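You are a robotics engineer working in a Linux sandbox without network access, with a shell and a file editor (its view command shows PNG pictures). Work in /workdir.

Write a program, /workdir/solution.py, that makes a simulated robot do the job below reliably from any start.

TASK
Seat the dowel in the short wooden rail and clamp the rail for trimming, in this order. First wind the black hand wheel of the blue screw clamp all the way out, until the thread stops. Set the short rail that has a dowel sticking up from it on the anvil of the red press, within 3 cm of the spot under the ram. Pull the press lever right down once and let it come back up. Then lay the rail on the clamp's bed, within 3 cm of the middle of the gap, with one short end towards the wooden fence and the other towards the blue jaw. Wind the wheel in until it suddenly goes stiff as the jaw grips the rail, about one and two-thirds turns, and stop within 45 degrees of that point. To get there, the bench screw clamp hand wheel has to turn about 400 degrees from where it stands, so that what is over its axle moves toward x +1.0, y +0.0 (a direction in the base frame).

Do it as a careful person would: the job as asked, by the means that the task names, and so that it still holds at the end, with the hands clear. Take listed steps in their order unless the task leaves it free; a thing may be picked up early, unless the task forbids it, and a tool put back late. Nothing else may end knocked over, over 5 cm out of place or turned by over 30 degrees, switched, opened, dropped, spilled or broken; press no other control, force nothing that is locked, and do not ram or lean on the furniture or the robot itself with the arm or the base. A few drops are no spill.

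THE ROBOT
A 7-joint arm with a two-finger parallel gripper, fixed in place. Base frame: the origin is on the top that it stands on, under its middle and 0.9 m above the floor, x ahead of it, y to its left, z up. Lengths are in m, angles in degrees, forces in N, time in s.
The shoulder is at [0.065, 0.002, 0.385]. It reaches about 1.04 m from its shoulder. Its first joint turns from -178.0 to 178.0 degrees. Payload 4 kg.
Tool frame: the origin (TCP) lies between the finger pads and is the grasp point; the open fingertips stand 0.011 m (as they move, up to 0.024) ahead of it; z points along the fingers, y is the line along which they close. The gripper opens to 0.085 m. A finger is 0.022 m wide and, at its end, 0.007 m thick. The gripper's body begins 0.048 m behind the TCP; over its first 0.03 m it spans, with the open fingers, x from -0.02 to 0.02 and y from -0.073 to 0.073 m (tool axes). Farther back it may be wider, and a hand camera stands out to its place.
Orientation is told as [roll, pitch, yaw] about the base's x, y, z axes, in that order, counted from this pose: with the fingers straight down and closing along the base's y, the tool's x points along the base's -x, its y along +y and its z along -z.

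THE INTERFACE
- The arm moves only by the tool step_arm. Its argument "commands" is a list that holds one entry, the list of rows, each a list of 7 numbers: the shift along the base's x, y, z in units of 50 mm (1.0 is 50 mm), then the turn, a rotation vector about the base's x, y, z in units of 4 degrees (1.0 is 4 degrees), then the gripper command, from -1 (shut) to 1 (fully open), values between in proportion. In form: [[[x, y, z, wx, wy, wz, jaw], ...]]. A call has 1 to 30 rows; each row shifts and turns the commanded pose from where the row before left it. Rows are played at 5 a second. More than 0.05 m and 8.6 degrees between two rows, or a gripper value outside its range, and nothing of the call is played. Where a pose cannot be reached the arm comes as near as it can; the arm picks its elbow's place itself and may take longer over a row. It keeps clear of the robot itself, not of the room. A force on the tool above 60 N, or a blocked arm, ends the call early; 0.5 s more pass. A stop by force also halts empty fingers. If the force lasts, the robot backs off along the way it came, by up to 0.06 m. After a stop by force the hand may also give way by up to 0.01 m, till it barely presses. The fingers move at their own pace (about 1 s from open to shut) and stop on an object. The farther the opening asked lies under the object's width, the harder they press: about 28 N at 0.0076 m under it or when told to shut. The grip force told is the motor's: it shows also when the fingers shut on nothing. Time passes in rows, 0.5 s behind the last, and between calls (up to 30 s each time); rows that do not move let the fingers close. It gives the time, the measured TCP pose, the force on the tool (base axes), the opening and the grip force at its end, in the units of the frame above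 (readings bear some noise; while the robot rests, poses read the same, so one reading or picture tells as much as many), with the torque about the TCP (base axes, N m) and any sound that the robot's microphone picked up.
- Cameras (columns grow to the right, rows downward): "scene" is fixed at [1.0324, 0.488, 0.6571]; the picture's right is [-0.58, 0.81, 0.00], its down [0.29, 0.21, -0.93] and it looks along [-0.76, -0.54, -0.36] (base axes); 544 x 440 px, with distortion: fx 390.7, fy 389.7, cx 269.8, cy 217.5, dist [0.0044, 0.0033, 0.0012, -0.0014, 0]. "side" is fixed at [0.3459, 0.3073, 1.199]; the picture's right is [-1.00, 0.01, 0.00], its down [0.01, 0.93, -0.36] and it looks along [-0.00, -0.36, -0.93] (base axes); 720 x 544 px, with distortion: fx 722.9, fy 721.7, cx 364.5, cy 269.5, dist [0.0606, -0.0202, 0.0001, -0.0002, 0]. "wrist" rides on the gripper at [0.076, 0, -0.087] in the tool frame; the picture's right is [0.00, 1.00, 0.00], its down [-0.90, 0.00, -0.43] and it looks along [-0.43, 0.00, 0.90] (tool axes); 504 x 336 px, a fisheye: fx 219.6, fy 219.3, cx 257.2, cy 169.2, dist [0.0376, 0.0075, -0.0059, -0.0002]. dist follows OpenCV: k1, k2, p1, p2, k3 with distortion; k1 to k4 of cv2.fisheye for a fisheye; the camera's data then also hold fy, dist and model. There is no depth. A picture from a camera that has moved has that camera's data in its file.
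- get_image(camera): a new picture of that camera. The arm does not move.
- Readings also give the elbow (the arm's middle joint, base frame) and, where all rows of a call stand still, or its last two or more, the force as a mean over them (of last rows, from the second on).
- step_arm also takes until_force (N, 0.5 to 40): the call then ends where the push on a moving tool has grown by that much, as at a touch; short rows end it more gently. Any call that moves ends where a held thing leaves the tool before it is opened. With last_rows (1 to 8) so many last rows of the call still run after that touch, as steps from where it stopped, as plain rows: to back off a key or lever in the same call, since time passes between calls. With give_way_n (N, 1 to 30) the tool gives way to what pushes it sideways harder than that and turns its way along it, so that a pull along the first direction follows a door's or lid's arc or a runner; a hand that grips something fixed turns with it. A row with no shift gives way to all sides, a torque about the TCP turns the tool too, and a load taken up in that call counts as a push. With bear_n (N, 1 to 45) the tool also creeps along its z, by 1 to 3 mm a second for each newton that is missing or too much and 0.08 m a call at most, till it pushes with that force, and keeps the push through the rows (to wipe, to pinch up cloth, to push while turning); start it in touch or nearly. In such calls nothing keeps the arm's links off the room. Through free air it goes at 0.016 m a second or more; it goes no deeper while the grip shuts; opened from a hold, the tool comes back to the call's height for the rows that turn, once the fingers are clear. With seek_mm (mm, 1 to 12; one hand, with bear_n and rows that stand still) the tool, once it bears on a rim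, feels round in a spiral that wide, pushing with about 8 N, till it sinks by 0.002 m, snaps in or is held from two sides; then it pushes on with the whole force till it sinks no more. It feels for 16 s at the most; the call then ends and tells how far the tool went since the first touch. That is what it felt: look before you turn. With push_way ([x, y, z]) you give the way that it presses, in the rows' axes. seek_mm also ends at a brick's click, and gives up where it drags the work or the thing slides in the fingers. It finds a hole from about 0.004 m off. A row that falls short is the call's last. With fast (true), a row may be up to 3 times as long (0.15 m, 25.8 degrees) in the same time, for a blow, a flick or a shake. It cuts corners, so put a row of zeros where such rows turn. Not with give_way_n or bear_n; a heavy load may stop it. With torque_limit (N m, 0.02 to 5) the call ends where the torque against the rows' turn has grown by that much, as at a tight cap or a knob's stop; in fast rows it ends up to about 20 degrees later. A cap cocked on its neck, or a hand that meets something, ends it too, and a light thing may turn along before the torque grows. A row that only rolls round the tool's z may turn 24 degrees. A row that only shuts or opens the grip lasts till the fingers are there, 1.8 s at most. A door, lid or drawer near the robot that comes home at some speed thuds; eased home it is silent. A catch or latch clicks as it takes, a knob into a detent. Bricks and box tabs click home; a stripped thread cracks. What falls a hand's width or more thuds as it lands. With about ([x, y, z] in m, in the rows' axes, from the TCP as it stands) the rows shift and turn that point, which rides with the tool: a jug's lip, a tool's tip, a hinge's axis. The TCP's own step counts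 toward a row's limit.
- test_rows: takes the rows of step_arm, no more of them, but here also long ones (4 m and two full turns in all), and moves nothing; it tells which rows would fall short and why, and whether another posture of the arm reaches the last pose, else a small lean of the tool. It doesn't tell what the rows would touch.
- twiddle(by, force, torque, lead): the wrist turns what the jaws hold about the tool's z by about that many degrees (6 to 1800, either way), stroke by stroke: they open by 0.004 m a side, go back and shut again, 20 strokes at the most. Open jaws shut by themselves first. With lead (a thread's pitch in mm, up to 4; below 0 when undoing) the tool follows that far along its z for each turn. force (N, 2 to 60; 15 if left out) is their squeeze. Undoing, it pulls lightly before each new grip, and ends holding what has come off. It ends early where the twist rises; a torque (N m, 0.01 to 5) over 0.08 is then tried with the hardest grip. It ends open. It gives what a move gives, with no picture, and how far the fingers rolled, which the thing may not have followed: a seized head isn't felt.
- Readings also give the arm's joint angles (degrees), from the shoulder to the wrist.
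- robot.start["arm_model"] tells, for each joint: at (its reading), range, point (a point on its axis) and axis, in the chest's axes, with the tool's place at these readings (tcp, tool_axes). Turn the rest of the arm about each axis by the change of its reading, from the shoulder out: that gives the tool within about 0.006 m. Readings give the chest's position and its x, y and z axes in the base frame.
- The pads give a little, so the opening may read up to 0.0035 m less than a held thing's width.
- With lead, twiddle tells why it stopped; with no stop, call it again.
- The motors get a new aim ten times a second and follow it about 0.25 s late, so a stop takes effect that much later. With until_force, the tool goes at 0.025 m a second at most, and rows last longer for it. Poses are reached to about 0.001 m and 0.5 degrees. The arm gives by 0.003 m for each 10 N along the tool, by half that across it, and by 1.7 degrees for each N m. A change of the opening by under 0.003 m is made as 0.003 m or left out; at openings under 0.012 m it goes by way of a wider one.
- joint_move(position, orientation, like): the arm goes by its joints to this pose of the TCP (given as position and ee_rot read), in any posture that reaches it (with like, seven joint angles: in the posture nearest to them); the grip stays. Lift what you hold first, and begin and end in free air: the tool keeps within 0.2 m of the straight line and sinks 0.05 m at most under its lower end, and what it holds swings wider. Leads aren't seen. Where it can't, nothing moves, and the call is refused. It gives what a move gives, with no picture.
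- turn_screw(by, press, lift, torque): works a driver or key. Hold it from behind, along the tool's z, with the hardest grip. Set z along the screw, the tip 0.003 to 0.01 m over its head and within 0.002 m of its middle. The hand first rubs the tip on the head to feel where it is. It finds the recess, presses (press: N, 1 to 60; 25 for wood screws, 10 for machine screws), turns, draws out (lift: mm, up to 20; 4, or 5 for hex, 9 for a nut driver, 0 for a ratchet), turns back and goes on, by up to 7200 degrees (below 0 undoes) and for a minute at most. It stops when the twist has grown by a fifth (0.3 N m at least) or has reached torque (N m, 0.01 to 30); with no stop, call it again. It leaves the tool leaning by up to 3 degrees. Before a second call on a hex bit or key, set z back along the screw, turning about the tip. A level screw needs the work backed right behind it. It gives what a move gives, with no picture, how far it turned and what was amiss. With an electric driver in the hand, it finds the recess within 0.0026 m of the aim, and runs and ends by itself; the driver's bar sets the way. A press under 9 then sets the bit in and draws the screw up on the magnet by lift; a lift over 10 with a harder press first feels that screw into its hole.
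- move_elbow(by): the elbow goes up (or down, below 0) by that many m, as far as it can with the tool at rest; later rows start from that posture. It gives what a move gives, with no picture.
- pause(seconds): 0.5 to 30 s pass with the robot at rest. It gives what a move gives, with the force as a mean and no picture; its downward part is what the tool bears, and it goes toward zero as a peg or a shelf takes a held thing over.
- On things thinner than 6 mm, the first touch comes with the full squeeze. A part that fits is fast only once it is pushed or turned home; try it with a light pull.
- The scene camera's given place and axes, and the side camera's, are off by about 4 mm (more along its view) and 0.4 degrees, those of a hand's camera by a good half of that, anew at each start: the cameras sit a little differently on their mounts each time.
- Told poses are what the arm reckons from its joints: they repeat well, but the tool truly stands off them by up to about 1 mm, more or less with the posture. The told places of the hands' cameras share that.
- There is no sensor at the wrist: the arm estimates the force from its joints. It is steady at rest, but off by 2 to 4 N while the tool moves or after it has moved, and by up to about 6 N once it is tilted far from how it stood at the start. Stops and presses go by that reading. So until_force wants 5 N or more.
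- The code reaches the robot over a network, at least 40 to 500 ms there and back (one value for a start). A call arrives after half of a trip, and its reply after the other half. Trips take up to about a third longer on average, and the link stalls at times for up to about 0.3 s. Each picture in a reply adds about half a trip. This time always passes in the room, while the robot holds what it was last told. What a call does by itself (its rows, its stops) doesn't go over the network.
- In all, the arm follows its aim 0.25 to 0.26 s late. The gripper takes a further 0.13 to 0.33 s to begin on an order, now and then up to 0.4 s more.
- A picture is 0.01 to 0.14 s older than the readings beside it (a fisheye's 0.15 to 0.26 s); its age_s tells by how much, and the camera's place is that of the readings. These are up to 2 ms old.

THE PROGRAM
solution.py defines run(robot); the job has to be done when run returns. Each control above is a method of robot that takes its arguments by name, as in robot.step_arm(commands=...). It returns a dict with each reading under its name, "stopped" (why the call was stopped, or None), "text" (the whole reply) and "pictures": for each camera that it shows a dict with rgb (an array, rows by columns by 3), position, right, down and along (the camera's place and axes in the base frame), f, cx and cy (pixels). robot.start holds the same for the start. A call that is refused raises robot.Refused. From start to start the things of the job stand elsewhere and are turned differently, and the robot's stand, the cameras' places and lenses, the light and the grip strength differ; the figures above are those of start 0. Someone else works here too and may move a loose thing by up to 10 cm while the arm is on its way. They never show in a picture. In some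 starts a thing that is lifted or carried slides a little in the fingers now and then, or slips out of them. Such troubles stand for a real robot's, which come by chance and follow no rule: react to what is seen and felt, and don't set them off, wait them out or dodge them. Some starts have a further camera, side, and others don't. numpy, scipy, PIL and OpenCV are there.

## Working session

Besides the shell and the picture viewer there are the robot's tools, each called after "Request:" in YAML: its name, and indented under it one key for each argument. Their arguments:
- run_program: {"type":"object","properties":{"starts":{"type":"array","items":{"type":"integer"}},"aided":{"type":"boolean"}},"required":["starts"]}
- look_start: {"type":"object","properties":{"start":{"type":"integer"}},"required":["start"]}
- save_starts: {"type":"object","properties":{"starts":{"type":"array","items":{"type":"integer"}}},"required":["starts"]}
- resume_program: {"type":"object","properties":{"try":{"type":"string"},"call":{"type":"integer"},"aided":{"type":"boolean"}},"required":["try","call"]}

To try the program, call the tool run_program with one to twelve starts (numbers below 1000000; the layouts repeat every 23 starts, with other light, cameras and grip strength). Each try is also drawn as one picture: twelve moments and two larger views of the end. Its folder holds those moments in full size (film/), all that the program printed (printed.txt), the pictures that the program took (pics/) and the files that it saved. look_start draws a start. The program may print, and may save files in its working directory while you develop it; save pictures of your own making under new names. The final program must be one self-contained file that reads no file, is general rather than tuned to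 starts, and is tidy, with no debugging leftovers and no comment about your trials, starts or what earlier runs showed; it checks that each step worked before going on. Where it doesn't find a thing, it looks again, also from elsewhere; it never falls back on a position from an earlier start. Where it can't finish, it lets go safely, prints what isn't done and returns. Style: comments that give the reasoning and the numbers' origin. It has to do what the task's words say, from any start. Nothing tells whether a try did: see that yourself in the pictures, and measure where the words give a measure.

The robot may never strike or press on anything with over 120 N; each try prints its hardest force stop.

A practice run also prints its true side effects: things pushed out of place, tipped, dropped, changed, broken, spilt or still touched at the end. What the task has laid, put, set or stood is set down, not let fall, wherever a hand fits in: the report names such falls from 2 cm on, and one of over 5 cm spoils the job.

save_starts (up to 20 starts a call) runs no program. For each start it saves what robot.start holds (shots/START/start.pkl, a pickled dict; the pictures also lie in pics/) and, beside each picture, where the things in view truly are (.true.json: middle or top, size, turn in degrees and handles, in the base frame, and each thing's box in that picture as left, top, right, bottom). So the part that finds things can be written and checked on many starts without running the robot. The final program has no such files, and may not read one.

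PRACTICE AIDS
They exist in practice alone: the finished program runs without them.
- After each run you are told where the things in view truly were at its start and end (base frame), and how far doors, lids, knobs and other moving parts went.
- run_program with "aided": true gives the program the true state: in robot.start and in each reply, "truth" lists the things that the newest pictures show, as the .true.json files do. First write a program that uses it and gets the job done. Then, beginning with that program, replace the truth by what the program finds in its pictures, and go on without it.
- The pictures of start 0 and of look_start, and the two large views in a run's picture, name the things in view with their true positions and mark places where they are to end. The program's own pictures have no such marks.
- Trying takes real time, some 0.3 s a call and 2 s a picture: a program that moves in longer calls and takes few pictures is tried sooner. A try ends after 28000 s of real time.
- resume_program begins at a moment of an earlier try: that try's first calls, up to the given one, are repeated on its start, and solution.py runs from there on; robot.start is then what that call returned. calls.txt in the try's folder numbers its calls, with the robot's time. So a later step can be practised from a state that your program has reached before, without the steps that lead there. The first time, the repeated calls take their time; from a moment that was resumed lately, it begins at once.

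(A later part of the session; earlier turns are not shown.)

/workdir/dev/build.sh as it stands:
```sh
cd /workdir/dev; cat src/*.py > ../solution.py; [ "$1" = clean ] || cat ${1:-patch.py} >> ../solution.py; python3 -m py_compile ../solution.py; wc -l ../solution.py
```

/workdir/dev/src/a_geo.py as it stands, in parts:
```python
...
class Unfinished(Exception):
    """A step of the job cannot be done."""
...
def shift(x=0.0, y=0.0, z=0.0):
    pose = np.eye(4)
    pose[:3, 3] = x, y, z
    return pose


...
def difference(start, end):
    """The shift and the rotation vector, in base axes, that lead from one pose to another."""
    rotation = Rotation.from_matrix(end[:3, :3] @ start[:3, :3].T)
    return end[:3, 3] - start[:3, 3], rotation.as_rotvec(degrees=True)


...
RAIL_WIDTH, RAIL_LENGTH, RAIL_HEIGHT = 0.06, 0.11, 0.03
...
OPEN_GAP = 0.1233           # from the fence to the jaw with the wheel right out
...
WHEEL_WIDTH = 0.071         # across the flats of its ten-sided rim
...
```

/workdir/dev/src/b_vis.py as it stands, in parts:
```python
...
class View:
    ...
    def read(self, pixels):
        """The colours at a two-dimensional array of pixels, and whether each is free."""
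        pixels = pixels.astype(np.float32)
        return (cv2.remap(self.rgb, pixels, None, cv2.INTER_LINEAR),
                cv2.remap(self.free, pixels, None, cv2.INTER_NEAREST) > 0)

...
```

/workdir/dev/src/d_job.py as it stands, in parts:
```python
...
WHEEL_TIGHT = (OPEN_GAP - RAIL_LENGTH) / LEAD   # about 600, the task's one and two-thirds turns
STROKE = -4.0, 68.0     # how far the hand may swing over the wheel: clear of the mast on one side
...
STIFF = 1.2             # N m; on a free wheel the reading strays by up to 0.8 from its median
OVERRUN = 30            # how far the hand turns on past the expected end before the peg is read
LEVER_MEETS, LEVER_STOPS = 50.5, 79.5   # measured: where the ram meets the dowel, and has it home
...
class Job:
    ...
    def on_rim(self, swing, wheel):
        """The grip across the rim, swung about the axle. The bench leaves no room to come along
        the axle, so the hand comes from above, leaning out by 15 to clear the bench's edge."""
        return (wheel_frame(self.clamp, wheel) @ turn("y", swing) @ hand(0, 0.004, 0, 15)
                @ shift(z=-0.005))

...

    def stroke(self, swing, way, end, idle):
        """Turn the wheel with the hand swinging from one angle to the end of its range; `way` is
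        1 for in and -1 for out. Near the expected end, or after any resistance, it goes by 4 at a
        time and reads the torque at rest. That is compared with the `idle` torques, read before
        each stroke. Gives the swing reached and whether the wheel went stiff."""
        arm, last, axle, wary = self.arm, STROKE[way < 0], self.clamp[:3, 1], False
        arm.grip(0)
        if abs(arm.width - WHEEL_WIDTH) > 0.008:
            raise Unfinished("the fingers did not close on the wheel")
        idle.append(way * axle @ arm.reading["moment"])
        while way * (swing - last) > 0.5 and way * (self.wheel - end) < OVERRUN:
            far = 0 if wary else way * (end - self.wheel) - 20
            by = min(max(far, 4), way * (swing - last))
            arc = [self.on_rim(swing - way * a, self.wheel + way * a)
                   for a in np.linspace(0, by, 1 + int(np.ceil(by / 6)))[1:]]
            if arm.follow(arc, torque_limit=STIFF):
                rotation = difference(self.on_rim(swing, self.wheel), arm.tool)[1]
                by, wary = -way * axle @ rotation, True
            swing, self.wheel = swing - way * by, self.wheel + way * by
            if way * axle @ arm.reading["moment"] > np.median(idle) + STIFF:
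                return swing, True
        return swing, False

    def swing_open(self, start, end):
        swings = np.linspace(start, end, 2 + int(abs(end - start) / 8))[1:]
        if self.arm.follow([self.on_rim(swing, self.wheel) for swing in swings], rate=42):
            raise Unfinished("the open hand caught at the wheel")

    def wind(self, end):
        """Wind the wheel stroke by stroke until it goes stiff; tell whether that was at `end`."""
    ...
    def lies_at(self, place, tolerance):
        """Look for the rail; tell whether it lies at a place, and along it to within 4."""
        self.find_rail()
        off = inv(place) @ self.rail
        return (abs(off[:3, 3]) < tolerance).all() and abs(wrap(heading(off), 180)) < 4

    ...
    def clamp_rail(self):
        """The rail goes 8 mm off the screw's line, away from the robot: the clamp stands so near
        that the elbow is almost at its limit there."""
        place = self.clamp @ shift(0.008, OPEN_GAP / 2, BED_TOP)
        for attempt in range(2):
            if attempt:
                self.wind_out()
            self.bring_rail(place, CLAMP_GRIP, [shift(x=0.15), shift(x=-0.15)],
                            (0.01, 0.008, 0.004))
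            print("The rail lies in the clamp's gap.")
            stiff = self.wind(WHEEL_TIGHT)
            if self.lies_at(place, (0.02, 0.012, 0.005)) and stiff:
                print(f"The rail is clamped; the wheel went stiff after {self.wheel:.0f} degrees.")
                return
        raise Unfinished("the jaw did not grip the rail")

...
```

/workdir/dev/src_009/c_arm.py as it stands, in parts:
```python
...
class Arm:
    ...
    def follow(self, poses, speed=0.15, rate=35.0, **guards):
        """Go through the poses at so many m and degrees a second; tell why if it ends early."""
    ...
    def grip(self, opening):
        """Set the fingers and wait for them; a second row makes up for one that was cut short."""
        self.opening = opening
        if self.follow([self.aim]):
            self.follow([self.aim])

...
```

View /workdir/dev/z.png

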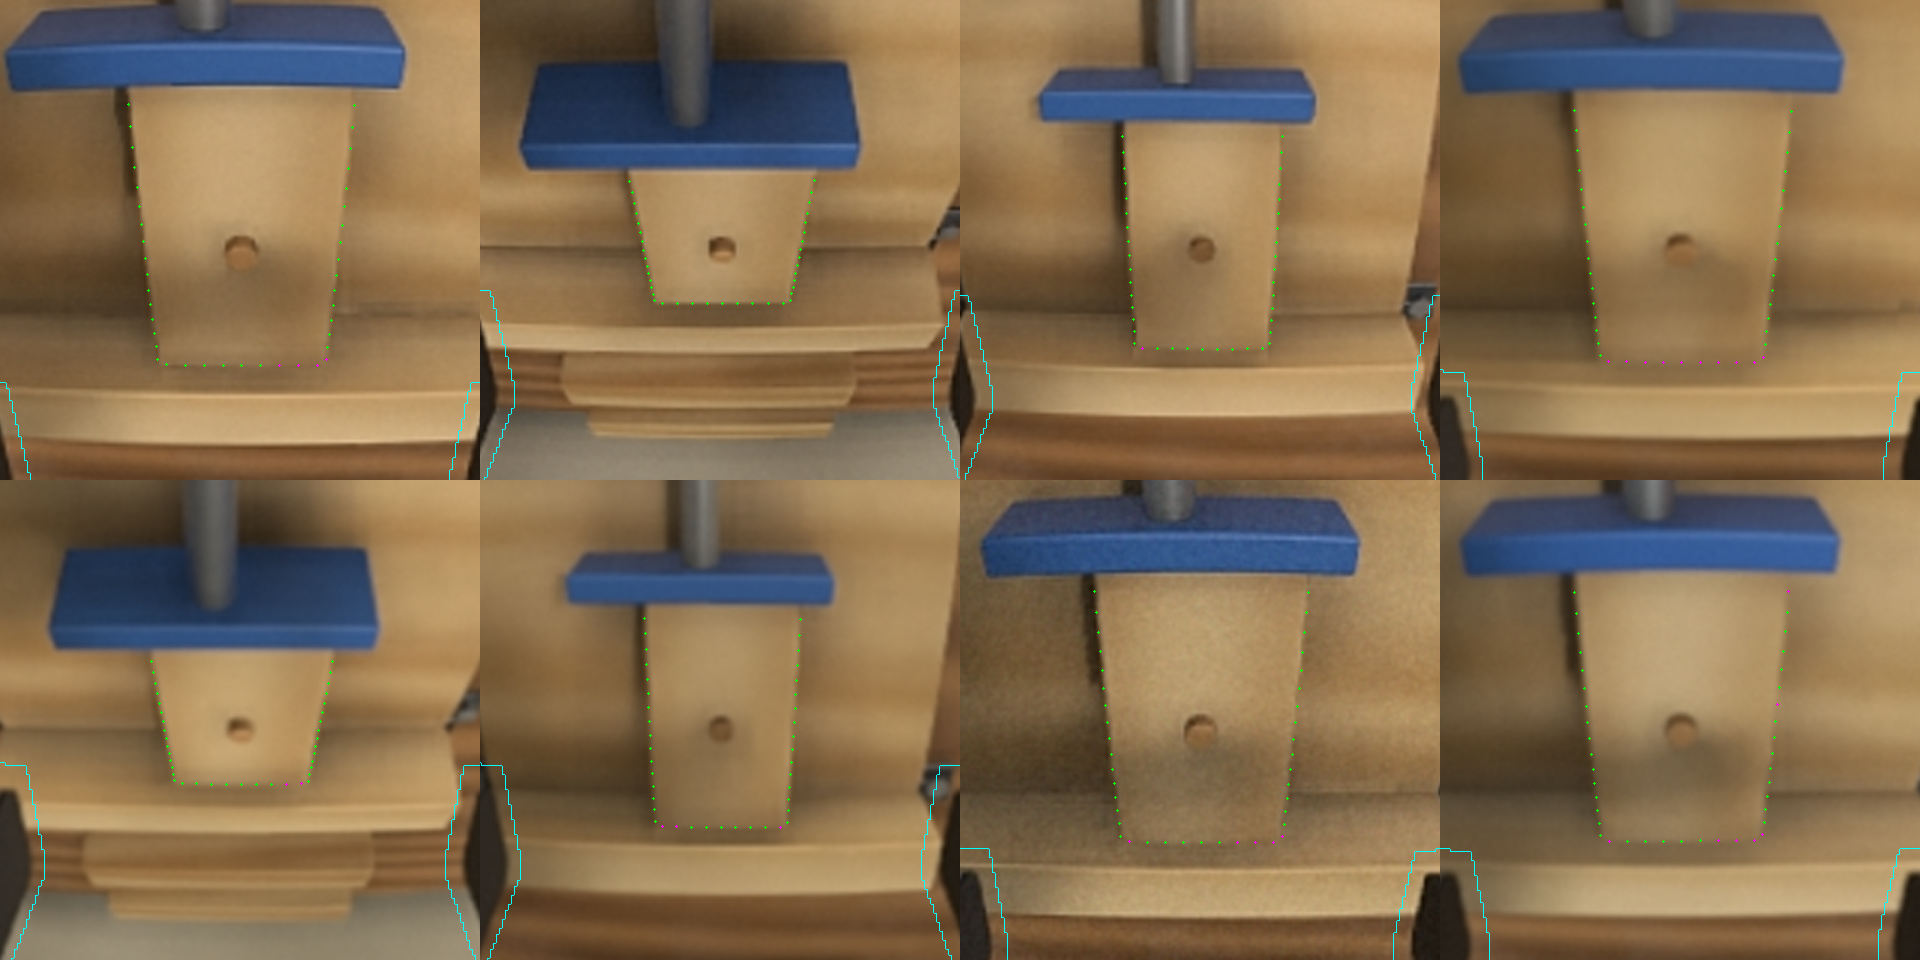

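```bash
cd /workdir/dev && python3 - <<'E'
p='src/d_job.py'; s=open(p).read()
old=s[s.index("    def stroke(self"):s.index("    def swing_open(self")]
new='''    def stroke(self, swing, way, end, idle):
        """Turn the wheel with the hand swinging from one angle to the end of its range; `way` is
        1 for in and -1 for out. Near the expected end, or after any resistance, it goes in small
        steps and reads the torque at rest. That is compared with the `idle` torques, one from
        before each stroke. Gives the swing reached and whether the wheel went stiff."""
        arm, last, axle, wary = self.arm, STROKE[way < 0], self.clamp[:3, 1], False
        arm.grip(0)
        if abs(arm.width - WHEEL_WIDTH) > 0.008:
            raise Unfinished("the fingers did not close on the wheel")
        idle.append(way * axle @ arm.reading["moment"])
        while way * (swing - last) > 0.5 and way * (self.wheel - end) < OVERRUN:
            far = 0 if wary else way * (end - self.wheel) - 15
            by = min(max(far, SMALL_STEP), way * (swing - last))
            arc = [self.on_rim(swing - way * a, self.wheel + way * a)
                   for a in np.linspace(0, by, 1 + int(np.ceil(by / 6)))[1:]]
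            if arm.follow(arc, **({"torque_limit": STIFF} if by > SMALL_STEP else {})):
                rotation = difference(self.on_rim(swing, self.wheel), arm.tool)[1]
                by, wary = -way * axle @ rotation, True
            swing, self.wheel = swing - way * by, self.wheel + way * by
            if way * axle @ arm.reading["moment"] > np.median(idle) + STIFF:
                return swing, True
        return swing, False

'''
s=s.replace(old,new)
s=s.replace('''OVERRUN = 30 ''','''SMALL_STEP = 3          # the arm gives 1.7 for each N m, so a step adds 1.8 N m at the very most
OVERRUN = 30 ''')
old=s[s.index("            stiff = self.wind(WHEEL_TIGHT)"):s.index("                print(f\"The rail is clamped")]
new='''            stiff = self.wind(WHEEL_TIGHT)
            self.rail = at_fence = place @ shift(y=(RAIL_LENGTH - OPEN_GAP) / 2)
            if self.lies_at(at_fence, (0.02, 0.005, 0.005)) and stiff:
'''
s=s.replace(old,new)
open(p,'w').write(s)
E
bash build.sh
```

```text
1175 ../solution.py
```

Request:
run_program:
  starts: [7,11,13,14,15,16,17,18,19,20,21,22]
  aided: true

```text
start 7: the program ran to its end; ended at 442 s after 212 calls; force stops 0; side effects: none; picture: runs/013_start7/film.png
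truly, at the start (base frame, m): bench screw clamp hand wheel middle [0.297, 0.142, 0.04], turned to 400.0 degrees (shut 0.0, open 1800.0); rail with a started dowel middle [0.636, 0.009, 0.015], turned 90.0 degrees; press anvil top [0.6, -0.12, 0.03], turned 180.0 degrees; dowel press lever middle [0.551, -0.165, 0.348], turned to -0.0 degrees (shut 0.0, open 100.0); clamp bed top [0.3, -0.165, 0.018], turned 180.0 degrees
truly, at the end (base frame, m): bench screw clamp hand wheel middle [0.302, 0.138, 0.045], turned to 602.4 degrees (shut 0.0, open 1800.0); rail with a started dowel middle [0.309, -0.165, 0.033], turned 90.0 degrees; press anvil top [0.6, -0.12, 0.03], turned 180.0 degrees; dowel press lever middle [0.551, -0.165, 0.348], turned to -0.0 degrees (shut 0.0, open 100.0); clamp bed top [0.3, -0.165, 0.018], turned 180.0 degrees; beech dowel middle [0.309, -0.165, 0.039], slid to 0.016 (shut 0.0, open 0.016); bench screw clamp jaw middle [0.3, -0.053, 0.039], slid to 0.0134 (shut 0.0, open 0.04); pine block with wet glue on its edge middle [0.3, -0.4, 0.019], turned 0.0 degrees; dowel press ram middle [0.6, -0.12, 0.22], slid to 0.0 (shut 0.0, open 0.056); plain pine block middle [0.3, -0.5, 0.019], turned 0.0 degrees
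truly, parts that move: bench screw clamp hand wheel turns from 0 (shut) to 1800 (open) degrees: 400 at the start, -0 to 602.8 on the way, 602.4 at the end; dowel press lever turns from 0 (shut) to 100 (open) degrees: -0 at the start, -0 to 79.7 on the way, -0 at the end; dowel press ram slides from 0 (shut) to 56 (open) mm: -0 at the start, -0 to 44.6 on the way, 0 at the end; beech dowel slides from 0 (shut) to 16 (open) mm: 0 at the start, 0 to 16 on the way, 16 at the end; bench screw clamp jaw slides from 0 (shut) to 40 (open) mm: 8.9 at the start, 0 to 13.4 on the way, 13.4 at the end
0.1427, 0.0446] [-54.8, -8.8, -77.8] F [-0.9, 5.0, 3.7] M [0.1, 0.69, 0.45] 0.0715 21.5 [13, 76, -20, 82, 12, 81, 61] 
  #198 step_ follow<stroke<wind 419.2 [0.3033, 0.1425, 0.0446] [-51.8, -9.3, -78.4] F [-1.3, 5.3, 1.8] M [0.04, 0.71, 0.3] 0.0712 20.4 [13, 74, -20, 85, 12, 77, 60] 
  #199 step_ follow<stroke<wind 420.4 [0.303, 0.1424, 0.0446] [-48.1, -9.9, -78.8] F [-2.8, 4.0, 0.9] M [0.28, 0.21, 0.08] 0.0705 19.3 [14, 71, -20, 88, 13, 72, 58] 
  #200 step_ follow<stroke<wind 421.6 [0.3034, 0.1423, 0.0453] [-45.1, -10.6, -79.6] F [-1.6, 6.4, 0.0] M [-0.18, 0.55, 0.22] 0.0697 17.4 [14, 69, -20, 91, 13, 69, 57] 
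  #201 step_ follow<stroke<wind 422.7 [0.3031, 0.1422, 0.0455] [-42.8, -10.8, -79.9] F [-1.5, 4.4, 2.8] M [-0.09, 0.92, 0.06] 0.0697 17.8 [14, 68, -20, 93, 14, 66, 56] 
  #202 step_ follow<stroke<wind 423.9 [0.3026, 0.142, 0.0454] [-40.5, -11.3, -80.3] F [-1.3, 5.7, 1.6] M [-0.11, 1.03, 0.29] 0.0699 19.0 [15, 66, -18, 95, 14, 63, 55] 
  #203 step_ follow<grip<wind 426.1 [0.3027, 0.1419, 0.0455] [-40.6, -11.3, -80.3] F [-0.4, 2.9, -0.8] M [-0.05, -0.06, 0.28] 0.0848 0.0 [15, 66, -18, 95, 14, 63, 55] 
  #204 step_ follow<swing_open<wind 427.2 [0.3033, 0.1417, 0.0458] [-33.0, -12.4, -81.9] F [0.4, 1.1, -0.6] M [-0.04, -0.18, 0.06] 0.0848 0.0 [17, 61, -17, 102, 15, 54, 51] 
  #205 step_ follow<draw_back<wind 429.2 [0.3539, 0.1683, 0.1276] [-33.0, -12.3, -81.9] F [-1.0, 1.4, -2.1] M [-0.16, -0.11, 0.23] 0.0848 0.0 [17, 55, -19, 92, 12, 71, 53] 
  #206 joint swing_to<raise_elbow<wind 431.1 [0.3543, 0.1652, 0.1283] [-32.9, -12.7, -81.9] F [-0.3, 1.7, 0.1] M [0.05, -0.18, 0.2] 0.0848 0.1 [27, 53, -2, 92, 0, 70, 66] 
  #208 pic wrist [(' hand wheel', 602.4), ('arted dowel', ([0.309, -0.165, 0.033], 90.0, 0)), ('press lever', -0.0), ('beech dowel', 0.016), ('l press ram', 0.0)]
  == read_wheel 599 counted 611
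  #209 step_ follow<travel<find_rail 436.4 [0.3092, -0.1438, 0.1505] [-0.1, -14.8, -89.7] F [0.5, 0.6, -0.7] M [-0.19, 0.2, -0.13] 0.0848 0.1 [1, 28, 21, 142, 30, 8, 78] 
  #210 joint swing_to<raise_elbow<travel 439.3 [0.3095, -0.1445, 0.1499] [-0.1, -14.9, -90.0] F [-0.6, 0.3, -0.2] M [-0.24, -0.12, -0.07] 0.0848 0.2 [-15, 28, 0, 141, 62, 16, 44] 
  #212 pic wrist [(' hand wheel', 602.4), ('arted dowel', ([0.309, -0.165, 0.033], 90.0, 0)), ('press lever', -0.0), ('beech dowel', 0.016), ('l press ram', 0.0)]
  == see_rail True ([0.3118, -0.1605, 0.018], np.float64(0.1), np.float64(0.0))
The rail is clamped; the wheel went stiff after 599 degrees.
Done.

start 11: the program ran to its end; ended at 406 s after 224 calls; force stops 0; side effects: none; picture: runs/013_start11/film.png
truly, at the start (base frame, m): bench screw clamp hand wheel middle [0.11, 0.311, 0.04], turned to 400.0 degrees (shut 0.0, open 1800.0); rail with a started dowel middle [0.593, 0.459, 0.015], turned 135.0 degrees; press anvil top [0.509, 0.339, 0.03], turned -135.0 degrees; dowel press lever middle [0.506, 0.272, 0.348], turned to -0.0 degrees (shut 0.0, open 100.0); clamp bed top [0.329, 0.095, 0.018], turned -135.0 degrees
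truly, at the end (base frame, m): bench screw clamp hand wheel middle [0.116, 0.311, 0.045], turned to 603.3 degrees (shut 0.0, open 1800.0); rail with a started dowel middle [0.336, 0.102, 0.033], turned 135.0 degrees; press anvil top [0.509, 0.339, 0.03], turned -135.0 degrees; dowel press lever middle [0.506, 0.272, 0.348], turned to -0.0 degrees (shut 0.0, open 100.0); clamp bed top [0.329, 0.095, 0.018], turned -135.0 degrees; beech dowel middle [0.336, 0.102, 0.039], slid to 0.016 (shut 0.0, open 0.016); bench screw clamp jaw middle [0.249, 0.175, 0.039], slid to 0.0134 (shut 0.0, open 0.04); pine block with wet glue on its edge middle [0.495, -0.071, 0.019], turned 45.0 degrees; dowel press ram middle [0.509, 0.339, 0.22], slid to 0.0 (shut 0.0, open 0.056); plain pine block middle [0.566, -0.142, 0.019], turned 45.0 degrees; lag screw middle [0.433, -0.252, 0.369], turned -133.0 degrees
truly, parts that move: bench screw clamp hand wheel turns from 0 (shut) to 1800 (open) degrees: 400 at the start, -0 to 603.3 on the way, 603.3 at the end; dowel press lever turns from 0 (shut) to 100 (open) degrees: -0 at the start, -0 to 79.6 on the way, -0 at the end; dowel press ram slides from 0 (shut) to 56 (open) mm: -0 at the start, -0 to 44.6 on the way, 0 at the end; beech dowel slides from 0 (shut) to 16 (open) mm: 0 at the start, 0 to 16 on the way, 16 at the end; bench screw clamp jaw slides from 0 (shut) to 40 (open) mm: 8.9 at the start, 0 to 13.4 on the way, 13.4 at the end; disc sander stop key slides from 0 (shut) to 4 (open) mm: -0 at the start, -0 to -0 on the way, -0 at the end; disc sander start key slides from 0 (shut) to 4 (open) mm: -0 at the start, -0 to -0 on the way, -0 at the end; disc sander abrasive disc turns from 0 (shut) to 360 (open) degrees: 0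 at the start, 0 to 0 on the way, 0 at the end
ollow<stroke<wind 387.6 [0.1152, 0.312, 0.0437] [-53.8, -8.7, -33.1] F [2.1, 3.6, 0.7] M [0.45, 0.06, 0.51] 0.07 24.0 [63, 77, -18, 75, 7, 84, 62] 
  #210 step_ follow<stroke<wind 388.4 [0.115, 0.3116, 0.0437] [-51.0, -9.3, -33.5] F [1.9, 3.2, 0.0] M [0.23, 0.2, 0.37] 0.07 24.4 [63, 74, -18, 78, 8, 80, 61] 
  #211 step_ follow<stroke<wind 389.2 [0.1147, 0.3114, 0.0435] [-48.2, -9.9, -33.9] F [1.4, 4.5, -4.0] M [0.07, 0.29, 0.51] 0.07 24.2 [64, 73, -18, 81, 8, 77, 60] 
  #212 step_ follow<stroke<wind 390.1 [0.1142, 0.3109, 0.0429] [-45.8, -10.4, -34.4] F [1.2, 4.6, -5.7] M [-0.28, 0.72, 0.5] 0.0693 23.3 [64, 71, -17, 83, 8, 74, 58] 
  #213 step_ follow<stroke<wind 390.9 [0.114, 0.3105, 0.0427] [-43.4, -10.8, -34.9] F [3.1, 5.5, -7.2] M [-0.23, 0.96, 0.31] 0.0696 22.8 [65, 69, -16, 86, 8, 71, 58] 
  #214 step_ follow<stroke<wind 391.7 [0.1135, 0.3104, 0.0422] [-41.2, -11.1, -35.3] F [1.0, 6.2, -6.6] M [-0.81, 0.99, 0.39] 0.0696 23.4 [65, 68, -16, 88, 8, 68, 57] 
  #215 step_ follow<grip<wind 393.6 [0.1143, 0.3111, 0.0445] [-38.8, -11.7, -35.8] F [0.6, 1.3, 0.6] M [0.23, 0.07, 0.27] 0.0851 0.1 [66, 66, -15, 90, 9, 66, 56] 
  #216 step_ follow<swing_open<wind 394.5 [0.1142, 0.3104, 0.0452] [-33.0, -12.4, -37.0] F [0.5, 1.1, 0.0] M [0.31, 0.1, 0.11] 0.0851 0.1 [68, 62, -14, 96, 10, 58, 53] 
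  #217 step_ follow<draw_back<wind 396.1 [0.1318, 0.3647, 0.1273] [-33.0, -12.3, -37.0] F [-1.3, 1.1, -0.2] M [0.18, -0.07, 0.2] 0.0851 0.0 [67, 57, -16, 84, 9, 75, 54] 
  #218 joint swing_to<raise_elbow<wind 397.6 [0.1329, 0.3652, 0.1278] [-32.8, -12.7, -36.7] F [-0.1, -0.5, -0.4] M [0.26, 0.11, -0.03] 0.0851 0.2 [76, 56, -1, 84, -2, 75, 64] 
  #220 pic wrist [(' hand wheel', 603.3), ('arted dowel', ([0.336, 0.102, 0.033], 135.0, 0)), ('press lever', -0.0), ('beech dowel', 0.016), ('l press ram', 0.0)]
  == read_wheel 603 counted 611
  #221 step_ follow<travel<find_rail 401.8 [0.3195, 0.1138, 0.1494] [-0.1, -14.4, -45.1] F [0.0, 0.1, 1.5] M [0.22, 0.27, -0.01] 0.0851 0.0 [54, 29, 20, 140, 25, 12, 74] 
  #222 joint swing_to<raise_elbow<travel 404.2 [0.3198, 0.1149, 0.15] [-0.2, -14.9, -44.7] F [0.6, 1.3, -0.5] M [0.03, 0.0, 0.12] 0.0851 0.0 [41, 28, 1, 139, 52, 18, 45] 
  #224 pic wrist [(' hand wheel', 603.3), ('arted dowel', ([0.336, 0.102, 0.033], 135.0, 0)), ('press lever', -0.0), ('beech dowel', 0.016), ('l press ram', 0.0)]
  == see_rail True ([0.3329, 0.1041, 0.018], np.float64(45.1), np.float64(0.0))
The rail is clamped; the wheel went stiff after 603 degrees.
Done.

start 13: the program ran to its end; ended at 426 s after 235 calls; force stops 0; side effects: none; picture: runs/013_start13/film.png
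truly, at the start (base frame, m): bench screw clamp hand wheel middle [0.311, -0.109, 0.04], turned to 400.0 degrees (shut 0.0, open 1800.0); rail with a started dowel middle [0.485, -0.382, 0.015], turned 45.0 degrees; press anvil top [0.34, -0.509, 0.03], turned 135.0 degrees; dowel press lever middle [0.273, -0.506, 0.348], turned to -0.0 degrees (shut 0.0, open 100.0); clamp bed top [0.096, -0.329, 0.018], turned 135.0 degrees
truly, at the end (base frame, m): bench screw clamp hand wheel middle [0.311, -0.115, 0.045], turned to 603.7 degrees (shut 0.0, open 1800.0); rail with a started dowel middle [0.102, -0.335, 0.033], turned 45.0 degrees; press anvil top [0.34, -0.509, 0.03], turned 135.0 degrees; dowel press lever middle [0.273, -0.506, 0.348], turned to -0.0 degrees (shut 0.0, open 100.0); clamp bed top [0.096, -0.329, 0.018], turned 135.0 degrees; bench screw clamp jaw middle [0.175, -0.249, 0.039], slid to 0.0134 (shut 0.0, open 0.04); beech dowel middle [0.102, -0.335, 0.039], slid to 0.016 (shut 0.0, open 0.016); dowel press ram middle [0.34, -0.509, 0.22], slid to 0.0 (shut 0.0, open 0.056); pine block with wet glue on its edge middle [-0.071, -0.495, 0.019], turned -45.0 degrees
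truly, parts that move: bench screw clamp hand wheel turns from 0 (shut) to 1800 (open) degrees: 400 at the start, -0 to 603.7 on the way, 603.7 at the end; dowel press lever turns from 0 (shut) to 100 (open) degrees: -0 at the start, -0 to 79.7 on the way, -0 at the end; dowel press ram slides from 0 (shut) to 56 (open) mm: -0 at the start, -0 to 44.6 on the way, 0 at the end; beech dowel slides from 0 (shut) to 16 (open) mm: 0 at the start, 0 to 16 on the way, 16 at the end; bench screw clamp jaw slides from 0 (shut) to 40 (open) mm: 8.9 at the start, 0 to 13.4 on the way, 13.4 at the end
p_ follow<stroke<wind 404.2 [0.311, -0.1149, 0.0432] [-43.1, -11.3, -124.7] F [-0.6, -1.2, -6.5] M [0.58, 0.23, -0.08] 0.0696 29.0 [-33, 67, -14, 94, 14, 66, 62] 
  #221 step_ follow<stroke<wind 405.0 [0.3104, -0.1144, 0.0428] [-40.9, -11.7, -125.1] F [-0.3, -1.2, -10.4] M [0.82, 0.72, -0.11] 0.0696 29.5 [-32, 66, -14, 96, 14, 63, 61] 
  #222 step_ follow<grip<wind 406.2 [0.3111, -0.1148, 0.0457] [-38.2, -12.4, -125.7] F [-3.0, 2.3, -2.0] M [-0.48, -0.42, 0.01] 0.0852 0.1 [-32, 64, -13, 98, 14, 60, 59] 
  #223 step_ follow<swing_open<wind 407.2 [0.3104, -0.114, 0.0456] [-32.5, -13.2, -127.0] F [-2.3, 1.6, -2.0] M [-0.25, -0.27, -0.06] 0.0852 0.1 [-30, 60, -12, 104, 16, 53, 56] 
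  #224 step_ follow<draw_back<wind 408.8 [0.3652, -0.1328, 0.1277] [-32.4, -13.1, -127.1] F [-2.0, 1.3, -2.8] M [-0.34, -0.39, -0.13] 0.0852 0.0 [-30, 54, -15, 93, 13, 70, 59] 
  #225 joint swing_to<raise_elbow<wind 410.2 [0.3653, -0.1333, 0.1283] [-33.0, -12.6, -126.9] F [-1.5, 1.8, -2.1] M [-0.45, -0.38, 0.12] 0.0852 0.1 [-23, 52, -1, 93, 3, 69, 69] 
  #227 pic wrist [(' hand wheel', 603.7), ('arted dowel', ([0.102, -0.335, 0.033], 45.0, 0)), ('press lever', -0.0), ('beech dowel', 0.016), ('l press ram', 0.0)]
  == read_wheel 603 counted 611
  #228 step_ follow<travel<find_rail 414.7 [0.1136, -0.3208, 0.1501] [0.3, -15.1, -134.9] F [-1.0, 1.0, -2.2] M [-0.33, -0.24, -0.26] 0.0852 0.1 [-54, 30, 18, 137, 31, 10, 84] 
  #229 joint swing_to<raise_elbow<travel 416.9 [0.115, -0.3208, 0.15] [0.1, -15.1, -134.8] F [-2.1, 1.2, -1.4] M [-0.42, -0.44, 0.07] 0.0852 0.0 [-67, 29, 1, 136, 56, 16, 58] 
  #231 pic wrist [(' hand wheel', 603.7), ('arted dowel', ([0.102, -0.335, 0.033], 45.0, 0)), ('press lever', -0.0), ('beech dowel', 0.016), ('l press ram', 0.0)]
  == see_rail False ([0.1005, -0.3348, 0.018], np.float64(-44.9), np.float64(0.0))
  #232 step_ follow<travel<find_rail 422.7 [0.1704, -0.2635, 0.1408] [0.2, -30.1, -135.3] F [-2.3, 1.9, -1.6] M [-0.6, -0.78, 0.25] 0.0852 0.1 [-22, 37, 18, 141, 68, 20, 14] 
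  #233 joint swing_to<raise_elbow<travel 424.3 [0.1717, -0.264, 0.1399] [0.1, -30.0, -135.2] F [-1.9, 0.2, -1.0] M [-0.38, -0.47, 0.04] 0.0852 0.0 [-35, 37, 1, 140, 75, 30, 6] 
  #235 pic wrist [(' hand wheel', 603.7), ('arted dowel', ([0.102, -0.335, 0.033], 45.0, 0)), ('press lever', -0.0), ('beech dowel', 0.016), ('l press ram', 0.0)]
  == see_rail True ([0.1028, -0.3345, 0.018], np.float64(135.1), np.float64(0.0))
The rail is clamped; the wheel went stiff after 603 degrees.
Done.

start 14: the program ran to its end; ended at 459 s after 222 calls; force stops 0; side effects: none; picture: runs/013_start14/film.png
truly, at the start (base frame, m): bench screw clamp hand wheel middle [0.11, 0.311, 0.04], turned to 400.0 degrees (shut 0.0, open 1800.0); rail with a started dowel middle [0.313, 0.416, 0.015], turned 135.0 degrees; press anvil top [0.509, 0.339, 0.03], turned -135.0 degrees; dowel press lever middle [0.506, 0.272, 0.348], turned to -0.0 degrees (shut 0.0, open 100.0); clamp bed top [0.329, 0.095, 0.018], turned -135.0 degrees; dowel press ram middle [0.509, 0.339, 0.22], slid to -0.0 (shut 0.0, open 0.056); tile levelling wedge middle [0.454, -0.225, 0.516], turned -138.0 degrees
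truly, at the end (base frame, m): bench screw clamp hand wheel middle [0.116, 0.311, 0.045], turned to 603.7 degrees (shut 0.0, open 1800.0); rail with a started dowel middle [0.336, 0.102, 0.033], turned 135.0 degrees; press anvil top [0.509, 0.339, 0.03], turned -135.0 degrees; dowel press lever middle [0.506, 0.272, 0.348], turned to -0.0 degrees (shut 0.0, open 100.0); clamp bed top [0.329, 0.095, 0.018], turned -135.0 degrees; beech dowel middle [0.336, 0.102, 0.039], slid to 0.016 (shut 0.0, open 0.016); bench screw clamp jaw middle [0.249, 0.175, 0.039], slid to 0.0134 (shut 0.0, open 0.04); pine block with wet glue on its edge middle [0.495, -0.071, 0.019], turned 45.0 degrees; dowel press ram middle [0.509, 0.339, 0.22], slid to 0.0 (shut 0.0, open 0.056); plain pine block middle [0.566, -0.142, 0.019], turned 45.0 degrees; lag screw middle [0.458, -0.227, 0.369], turned -138.0 degrees; lag screw middle [0.433, -0.252, 0.369], turned -133.0 degrees
truly, parts that move: bench screw clamp hand wheel turns from 0 (shut) to 1800 (open) degrees: 400 at the start, -0 to 603.8 on the way, 603.7 at the end; dowel press lever turns from 0 (shut) to 100 (open) degrees: -0 at the start, -0 to 79.6 on the way, -0 at the end; dowel press ram slides from 0 (shut) to 56 (open) mm: -0 at the start, -0 to 44.6 on the way, 0 at the end; beech dowel slides from 0 (shut) to 16 (open) mm: 0 at the start, 0 to 16 on the way, 16 at the end; bench screw clamp jaw slides from 0 (shut) to 40 (open) mm: 8.9 at the start, 0 to 13.4 on the way, 13.4 at the end
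.9 [0.1149, 0.3114, 0.0436] [-37.2, -12.2, -36.0] F [-5.2, 1.4, -3.5] M [-0.51, 0.19, 0.46] 0.0703 21.8 [70, 65, -10, 91, 5, 63, 59] 
  #208 step_ follow<stroke<wind 438.1 [0.1149, 0.3112, 0.0434] [-33.9, -12.6, -36.8] F [-3.7, 1.1, -3.7] M [-0.09, 0.21, 0.48] 0.0712 22.0 [72, 62, -8, 94, 4, 59, 58] 
  #209 step_ follow<stroke<wind 439.3 [0.115, 0.3112, 0.0438] [-30.7, -12.8, -37.4] F [-4.1, 0.0, -6.3] M [-0.21, 0.1, 0.33] 0.0716 21.6 [72, 61, -8, 97, 5, 55, 57] 
  #210 step_ follow<stroke<wind 440.3 [0.1151, 0.3114, 0.0446] [-27.6, -13.6, -38.0] F [-2.1, 1.1, -5.1] M [-0.42, 0.22, 0.29] 0.0716 21.7 [74, 59, -7, 100, 5, 52, 55] 
  #211 step_ follow<stroke<wind 441.4 [0.115, 0.3113, 0.0446] [-24.3, -13.7, -38.9] F [-3.3, 0.5, -3.3] M [-0.43, 0.3, 0.29] 0.0716 21.6 [76, 57, -6, 103, 6, 48, 53] 
  #212 step_ follow<stroke<wind 442.5 [0.1149, 0.3112, 0.0448] [-21.1, -13.9, -39.7] F [-3.2, 2.4, -5.1] M [-0.6, -0.06, 0.4] 0.0712 21.8 [77, 56, -5, 106, 7, 44, 51] 
  #213 step_ follow<grip<wind 444.2 [0.1147, 0.3109, 0.0459] [-19.7, -14.3, -40.0] F [-5.2, -0.6, 0.4] M [0.31, -0.71, 0.39] 0.0848 0.0 [78, 55, -4, 107, 7, 43, 50] 
  #214 step_ follow<swing_open<wind 445.5 [0.1157, 0.312, 0.0453] [-32.6, -12.6, -36.7] F [-4.1, -0.1, 0.5] M [0.02, -0.46, 0.46] 0.0848 0.1 [72, 62, -8, 96, 5, 58, 58] 
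  #215 step_ follow<draw_back<wind 447.5 [0.1326, 0.3661, 0.1277] [-32.5, -12.6, -36.7] F [-6.3, -0.7, 1.7] M [0.34, -0.75, 0.57] 0.0848 0.1 [71, 56, -10, 84, 4, 75, 58] 
  #216 joint swing_to<raise_elbow<wind 448.9 [0.1339, 0.3672, 0.1287] [-32.7, -12.8, -36.7] F [-5.2, -1.3, 2.2] M [0.4, -0.67, 0.5] 0.0848 0.0 [76, 56, -1, 84, -2, 75, 64] 
  #218 pic wrist [(' hand wheel', 603.7), ('arted dowel', ([0.336, 0.102, 0.033], 135.0, 0)), ('press lever', -0.0), ('beech dowel', 0.016), ('l press ram', 0.0)]
  == read_wheel 603 counted 629
  #219 step_ follow<travel<find_rail 454.0 [0.3207, 0.1152, 0.15] [-0.1, -14.5, -45.0] F [-2.5, -1.2, 0.9] M [0.25, -0.33, 0.16] 0.0848 0.2 [54, 29, 19, 140, 25, 12, 73] 
  #220 joint swing_to<raise_elbow<travel 456.8 [0.3209, 0.1162, 0.1497] [0.0, -14.8, -44.8] F [-3.0, -0.4, 1.1] M [0.1, -0.3, 0.08] 0.0848 0.1 [40, 28, 1, 139, 53, 18, 44] 
  #222 pic wrist [(' hand wheel', 603.7), ('arted dowel', ([0.336, 0.102, 0.033], 135.0, 0)), ('press lever', -0.0), ('beech dowel', 0.016), ('l press ram', 0.0)]
  == see_rail True ([0.336, 0.1043, 0.018], np.float64(45.1), np.float64(0.0))
The rail is clamped; the wheel went stiff after 603 degrees.
Done.

start 15: the program ran to its end; ended at 406 s after 231 calls; force stops 0; side effects: none; picture: runs/013_start15/film.png
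truly, at the start (base frame, m): bench screw clamp hand wheel middle [0.11, 0.311, 0.04], turned to 400.0 degrees (shut 0.0, open 1800.0); rail with a started dowel middle [0.57, 0.452, 0.015], turned 135.0 degrees; press anvil top [0.509, 0.339, 0.03], turned -135.0 degrees; dowel press lever middle [0.506, 0.272, 0.348], turned to -0.0 degrees (shut 0.0, open 100.0); clamp bed top [0.329, 0.095, 0.018], turned -135.0 degrees; dowel press ram middle [0.509, 0.339, 0.22], slid to -0.0 (shut 0.0, open 0.056)
truly, at the end (base frame, m): bench screw clamp hand wheel middle [0.116, 0.311, 0.045], turned to 602.1 degrees (shut 0.0, open 1800.0); rail with a started dowel middle [0.335, 0.101, 0.033], turned 135.0 degrees; press anvil top [0.509, 0.339, 0.03], turned -135.0 degrees; dowel press lever middle [0.506, 0.272, 0.348], turned to -0.0 degrees (shut 0.0, open 100.0); clamp bed top [0.329, 0.095, 0.018], turned -135.0 degrees; beech dowel middle [0.335, 0.101, 0.039], slid to 0.016 (shut 0.0, open 0.016); bench screw clamp jaw middle [0.249, 0.175, 0.039], slid to 0.0134 (shut 0.0, open 0.04); pine block with wet glue on its edge middle [0.495, -0.071, 0.019], turned 45.0 degrees; dowel press ram middle [0.509, 0.339, 0.22], slid to 0.0 (shut 0.0, open 0.056); plain pine block middle [0.566, -0.142, 0.019], turned 45.0 degrees
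truly, parts that move: bench screw clamp hand wheel turns from 0 (shut) to 1800 (open) degrees: 400 at the start, -0 to 602.4 on the way, 602.1 at the end; dowel press lever turns from 0 (shut) to 100 (open) degrees: -0 at the start, -0 to 79.7 on the way, -0 at the end; dowel press ram slides from 0 (shut) to 56 (open) mm: -0 at the start, -0 to 44.6 on the way, 0 at the end; beech dowel slides from 0 (shut) to 16 (open) mm: 0 at the start, 0 to 16 on the way, 16 at the end; bench screw clamp jaw slides from 0 (shut) to 40 (open) mm: 8.9 at the start, 0 to 13.4 on the way, 13.4 at the end; disc sander abrasive disc turns from 0 (shut) to 360 (open) degrees: 0 at the start, 0 to 0 on the way, 0 at the end; disc sander stop key slides from 0 (shut) to 4 (open) mm: -0 at the start, -0 to -0 on the way, -0 at the end; disc sander start key slides from 0 (shut) to 4 (open) mm: -0 at the start, -0 to -0 on the way, -0 at the end
.1161, 0.3122, 0.044] [-58.9, -7.4, -32.5] F [1.9, -0.9, 3.1] M [0.24, -0.45, -0.31] 0.0703 43.2 [64, 80, -15, 70, 4, 90, 66] 
  #217 step_ follow<stroke<wind 389.2 [0.1163, 0.3122, 0.0442] [-56.3, -8.0, -32.9] F [1.1, -3.6, 2.4] M [0.35, -0.41, -0.39] 0.0703 42.6 [64, 78, -15, 73, 4, 87, 65] 
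  #218 step_ follow<stroke<wind 390.0 [0.1163, 0.3121, 0.0444] [-53.3, -8.6, -33.4] F [1.5, -1.2, 1.6] M [0.26, -0.31, -0.48] 0.0703 43.4 [64, 76, -15, 76, 5, 83, 64] 
  #219 step_ follow<stroke<wind 390.8 [0.1163, 0.3119, 0.0445] [-50.7, -9.1, -33.8] F [3.8, 0.7, 1.1] M [-0.12, -0.11, -0.4] 0.0703 43.1 [64, 74, -15, 78, 5, 80, 63] 
  #220 step_ follow<stroke<wind 391.6 [0.1162, 0.3118, 0.0446] [-48.3, -9.5, -34.2] F [3.7, -0.8, -0.7] M [0.2, -0.08, -0.55] 0.0703 42.7 [65, 72, -14, 81, 4, 77, 63] 
  #221 step_ follow<stroke<wind 392.3 [0.1157, 0.3113, 0.0439] [-45.7, -10.1, -34.7] F [1.2, 0.8, -2.6] M [-0.72, 0.34, -0.23] 0.0699 40.2 [66, 70, -13, 84, 5, 73, 62] 
  #222 step_ follow<grip<wind 393.9 [0.1157, 0.3114, 0.0439] [-45.8, -10.0, -34.7] F [-0.3, -0.3, 1.7] M [-0.02, -0.35, -0.16] 0.0853 0.1 [66, 70, -13, 83, 5, 74, 62] 
  #223 step_ follow<swing_open<wind 394.9 [0.115, 0.3111, 0.0457] [-32.5, -12.3, -36.9] F [-0.5, -0.5, 1.8] M [-0.01, -0.3, -0.05] 0.0853 0.1 [70, 62, -11, 96, 7, 58, 56] 
  #224 step_ follow<draw_back<wind 396.5 [0.1331, 0.366, 0.1279] [-32.5, -12.2, -36.9] F [-0.4, 0.5, 0.9] M [-0.1, -0.4, -0.12] 0.0853 0.1 [69, 56, -13, 84, 6, 75, 56] 
  #225 joint swing_to<raise_elbow<wind 397.8 [0.1335, 0.3663, 0.1281] [-32.8, -12.8, -36.9] F [0.6, -0.8, 0.5] M [0.08, -0.16, -0.26] 0.0853 0.0 [76, 56, -1, 84, -2, 75, 64] 
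  #227 pic wrist [(' hand wheel', 602.1), ('arted dowel', ([0.335, 0.101, 0.033], 135.0, 0)), ('press lever', -0.0), ('beech dowel', 0.016), ('l press ram', 0.0)]
  == read_wheel 601 counted 605
  #228 step_ follow<travel<find_rail 401.9 [0.3207, 0.115, 0.1506] [-0.2, -14.7, -45.0] F [0.1, 1.1, 0.1] M [-0.19, -0.09, -0.03] 0.0853 0.1 [54, 29, 20, 140, 25, 13, 73] 
  #229 joint swing_to<raise_elbow<travel 404.3 [0.3204, 0.1152, 0.1494] [0.2, -15.0, -45.1] F [0.1, -1.0, 0.6] M [0.12, -0.09, 0.0] 0.0853 0.0 [41, 28, 1, 140, 54, 18, 43] 
  #231 pic wrist [(' hand wheel', 602.1), ('arted dowel', ([0.335, 0.101, 0.033], 135.0, 0)), ('press lever', -0.0), ('beech dowel', 0.016), ('l press ram', 0.0)]
  == see_rail True ([0.3344, 0.103, 0.018], np.float64(45.1), np.float64(0.0))
The rail is clamped; the wheel went stiff after 601 degrees.
Done.

start 16: the program ran to its end; ended at 349 s after 203 calls; force stops 0; side effects: none; picture: runs/013_start16/film.png
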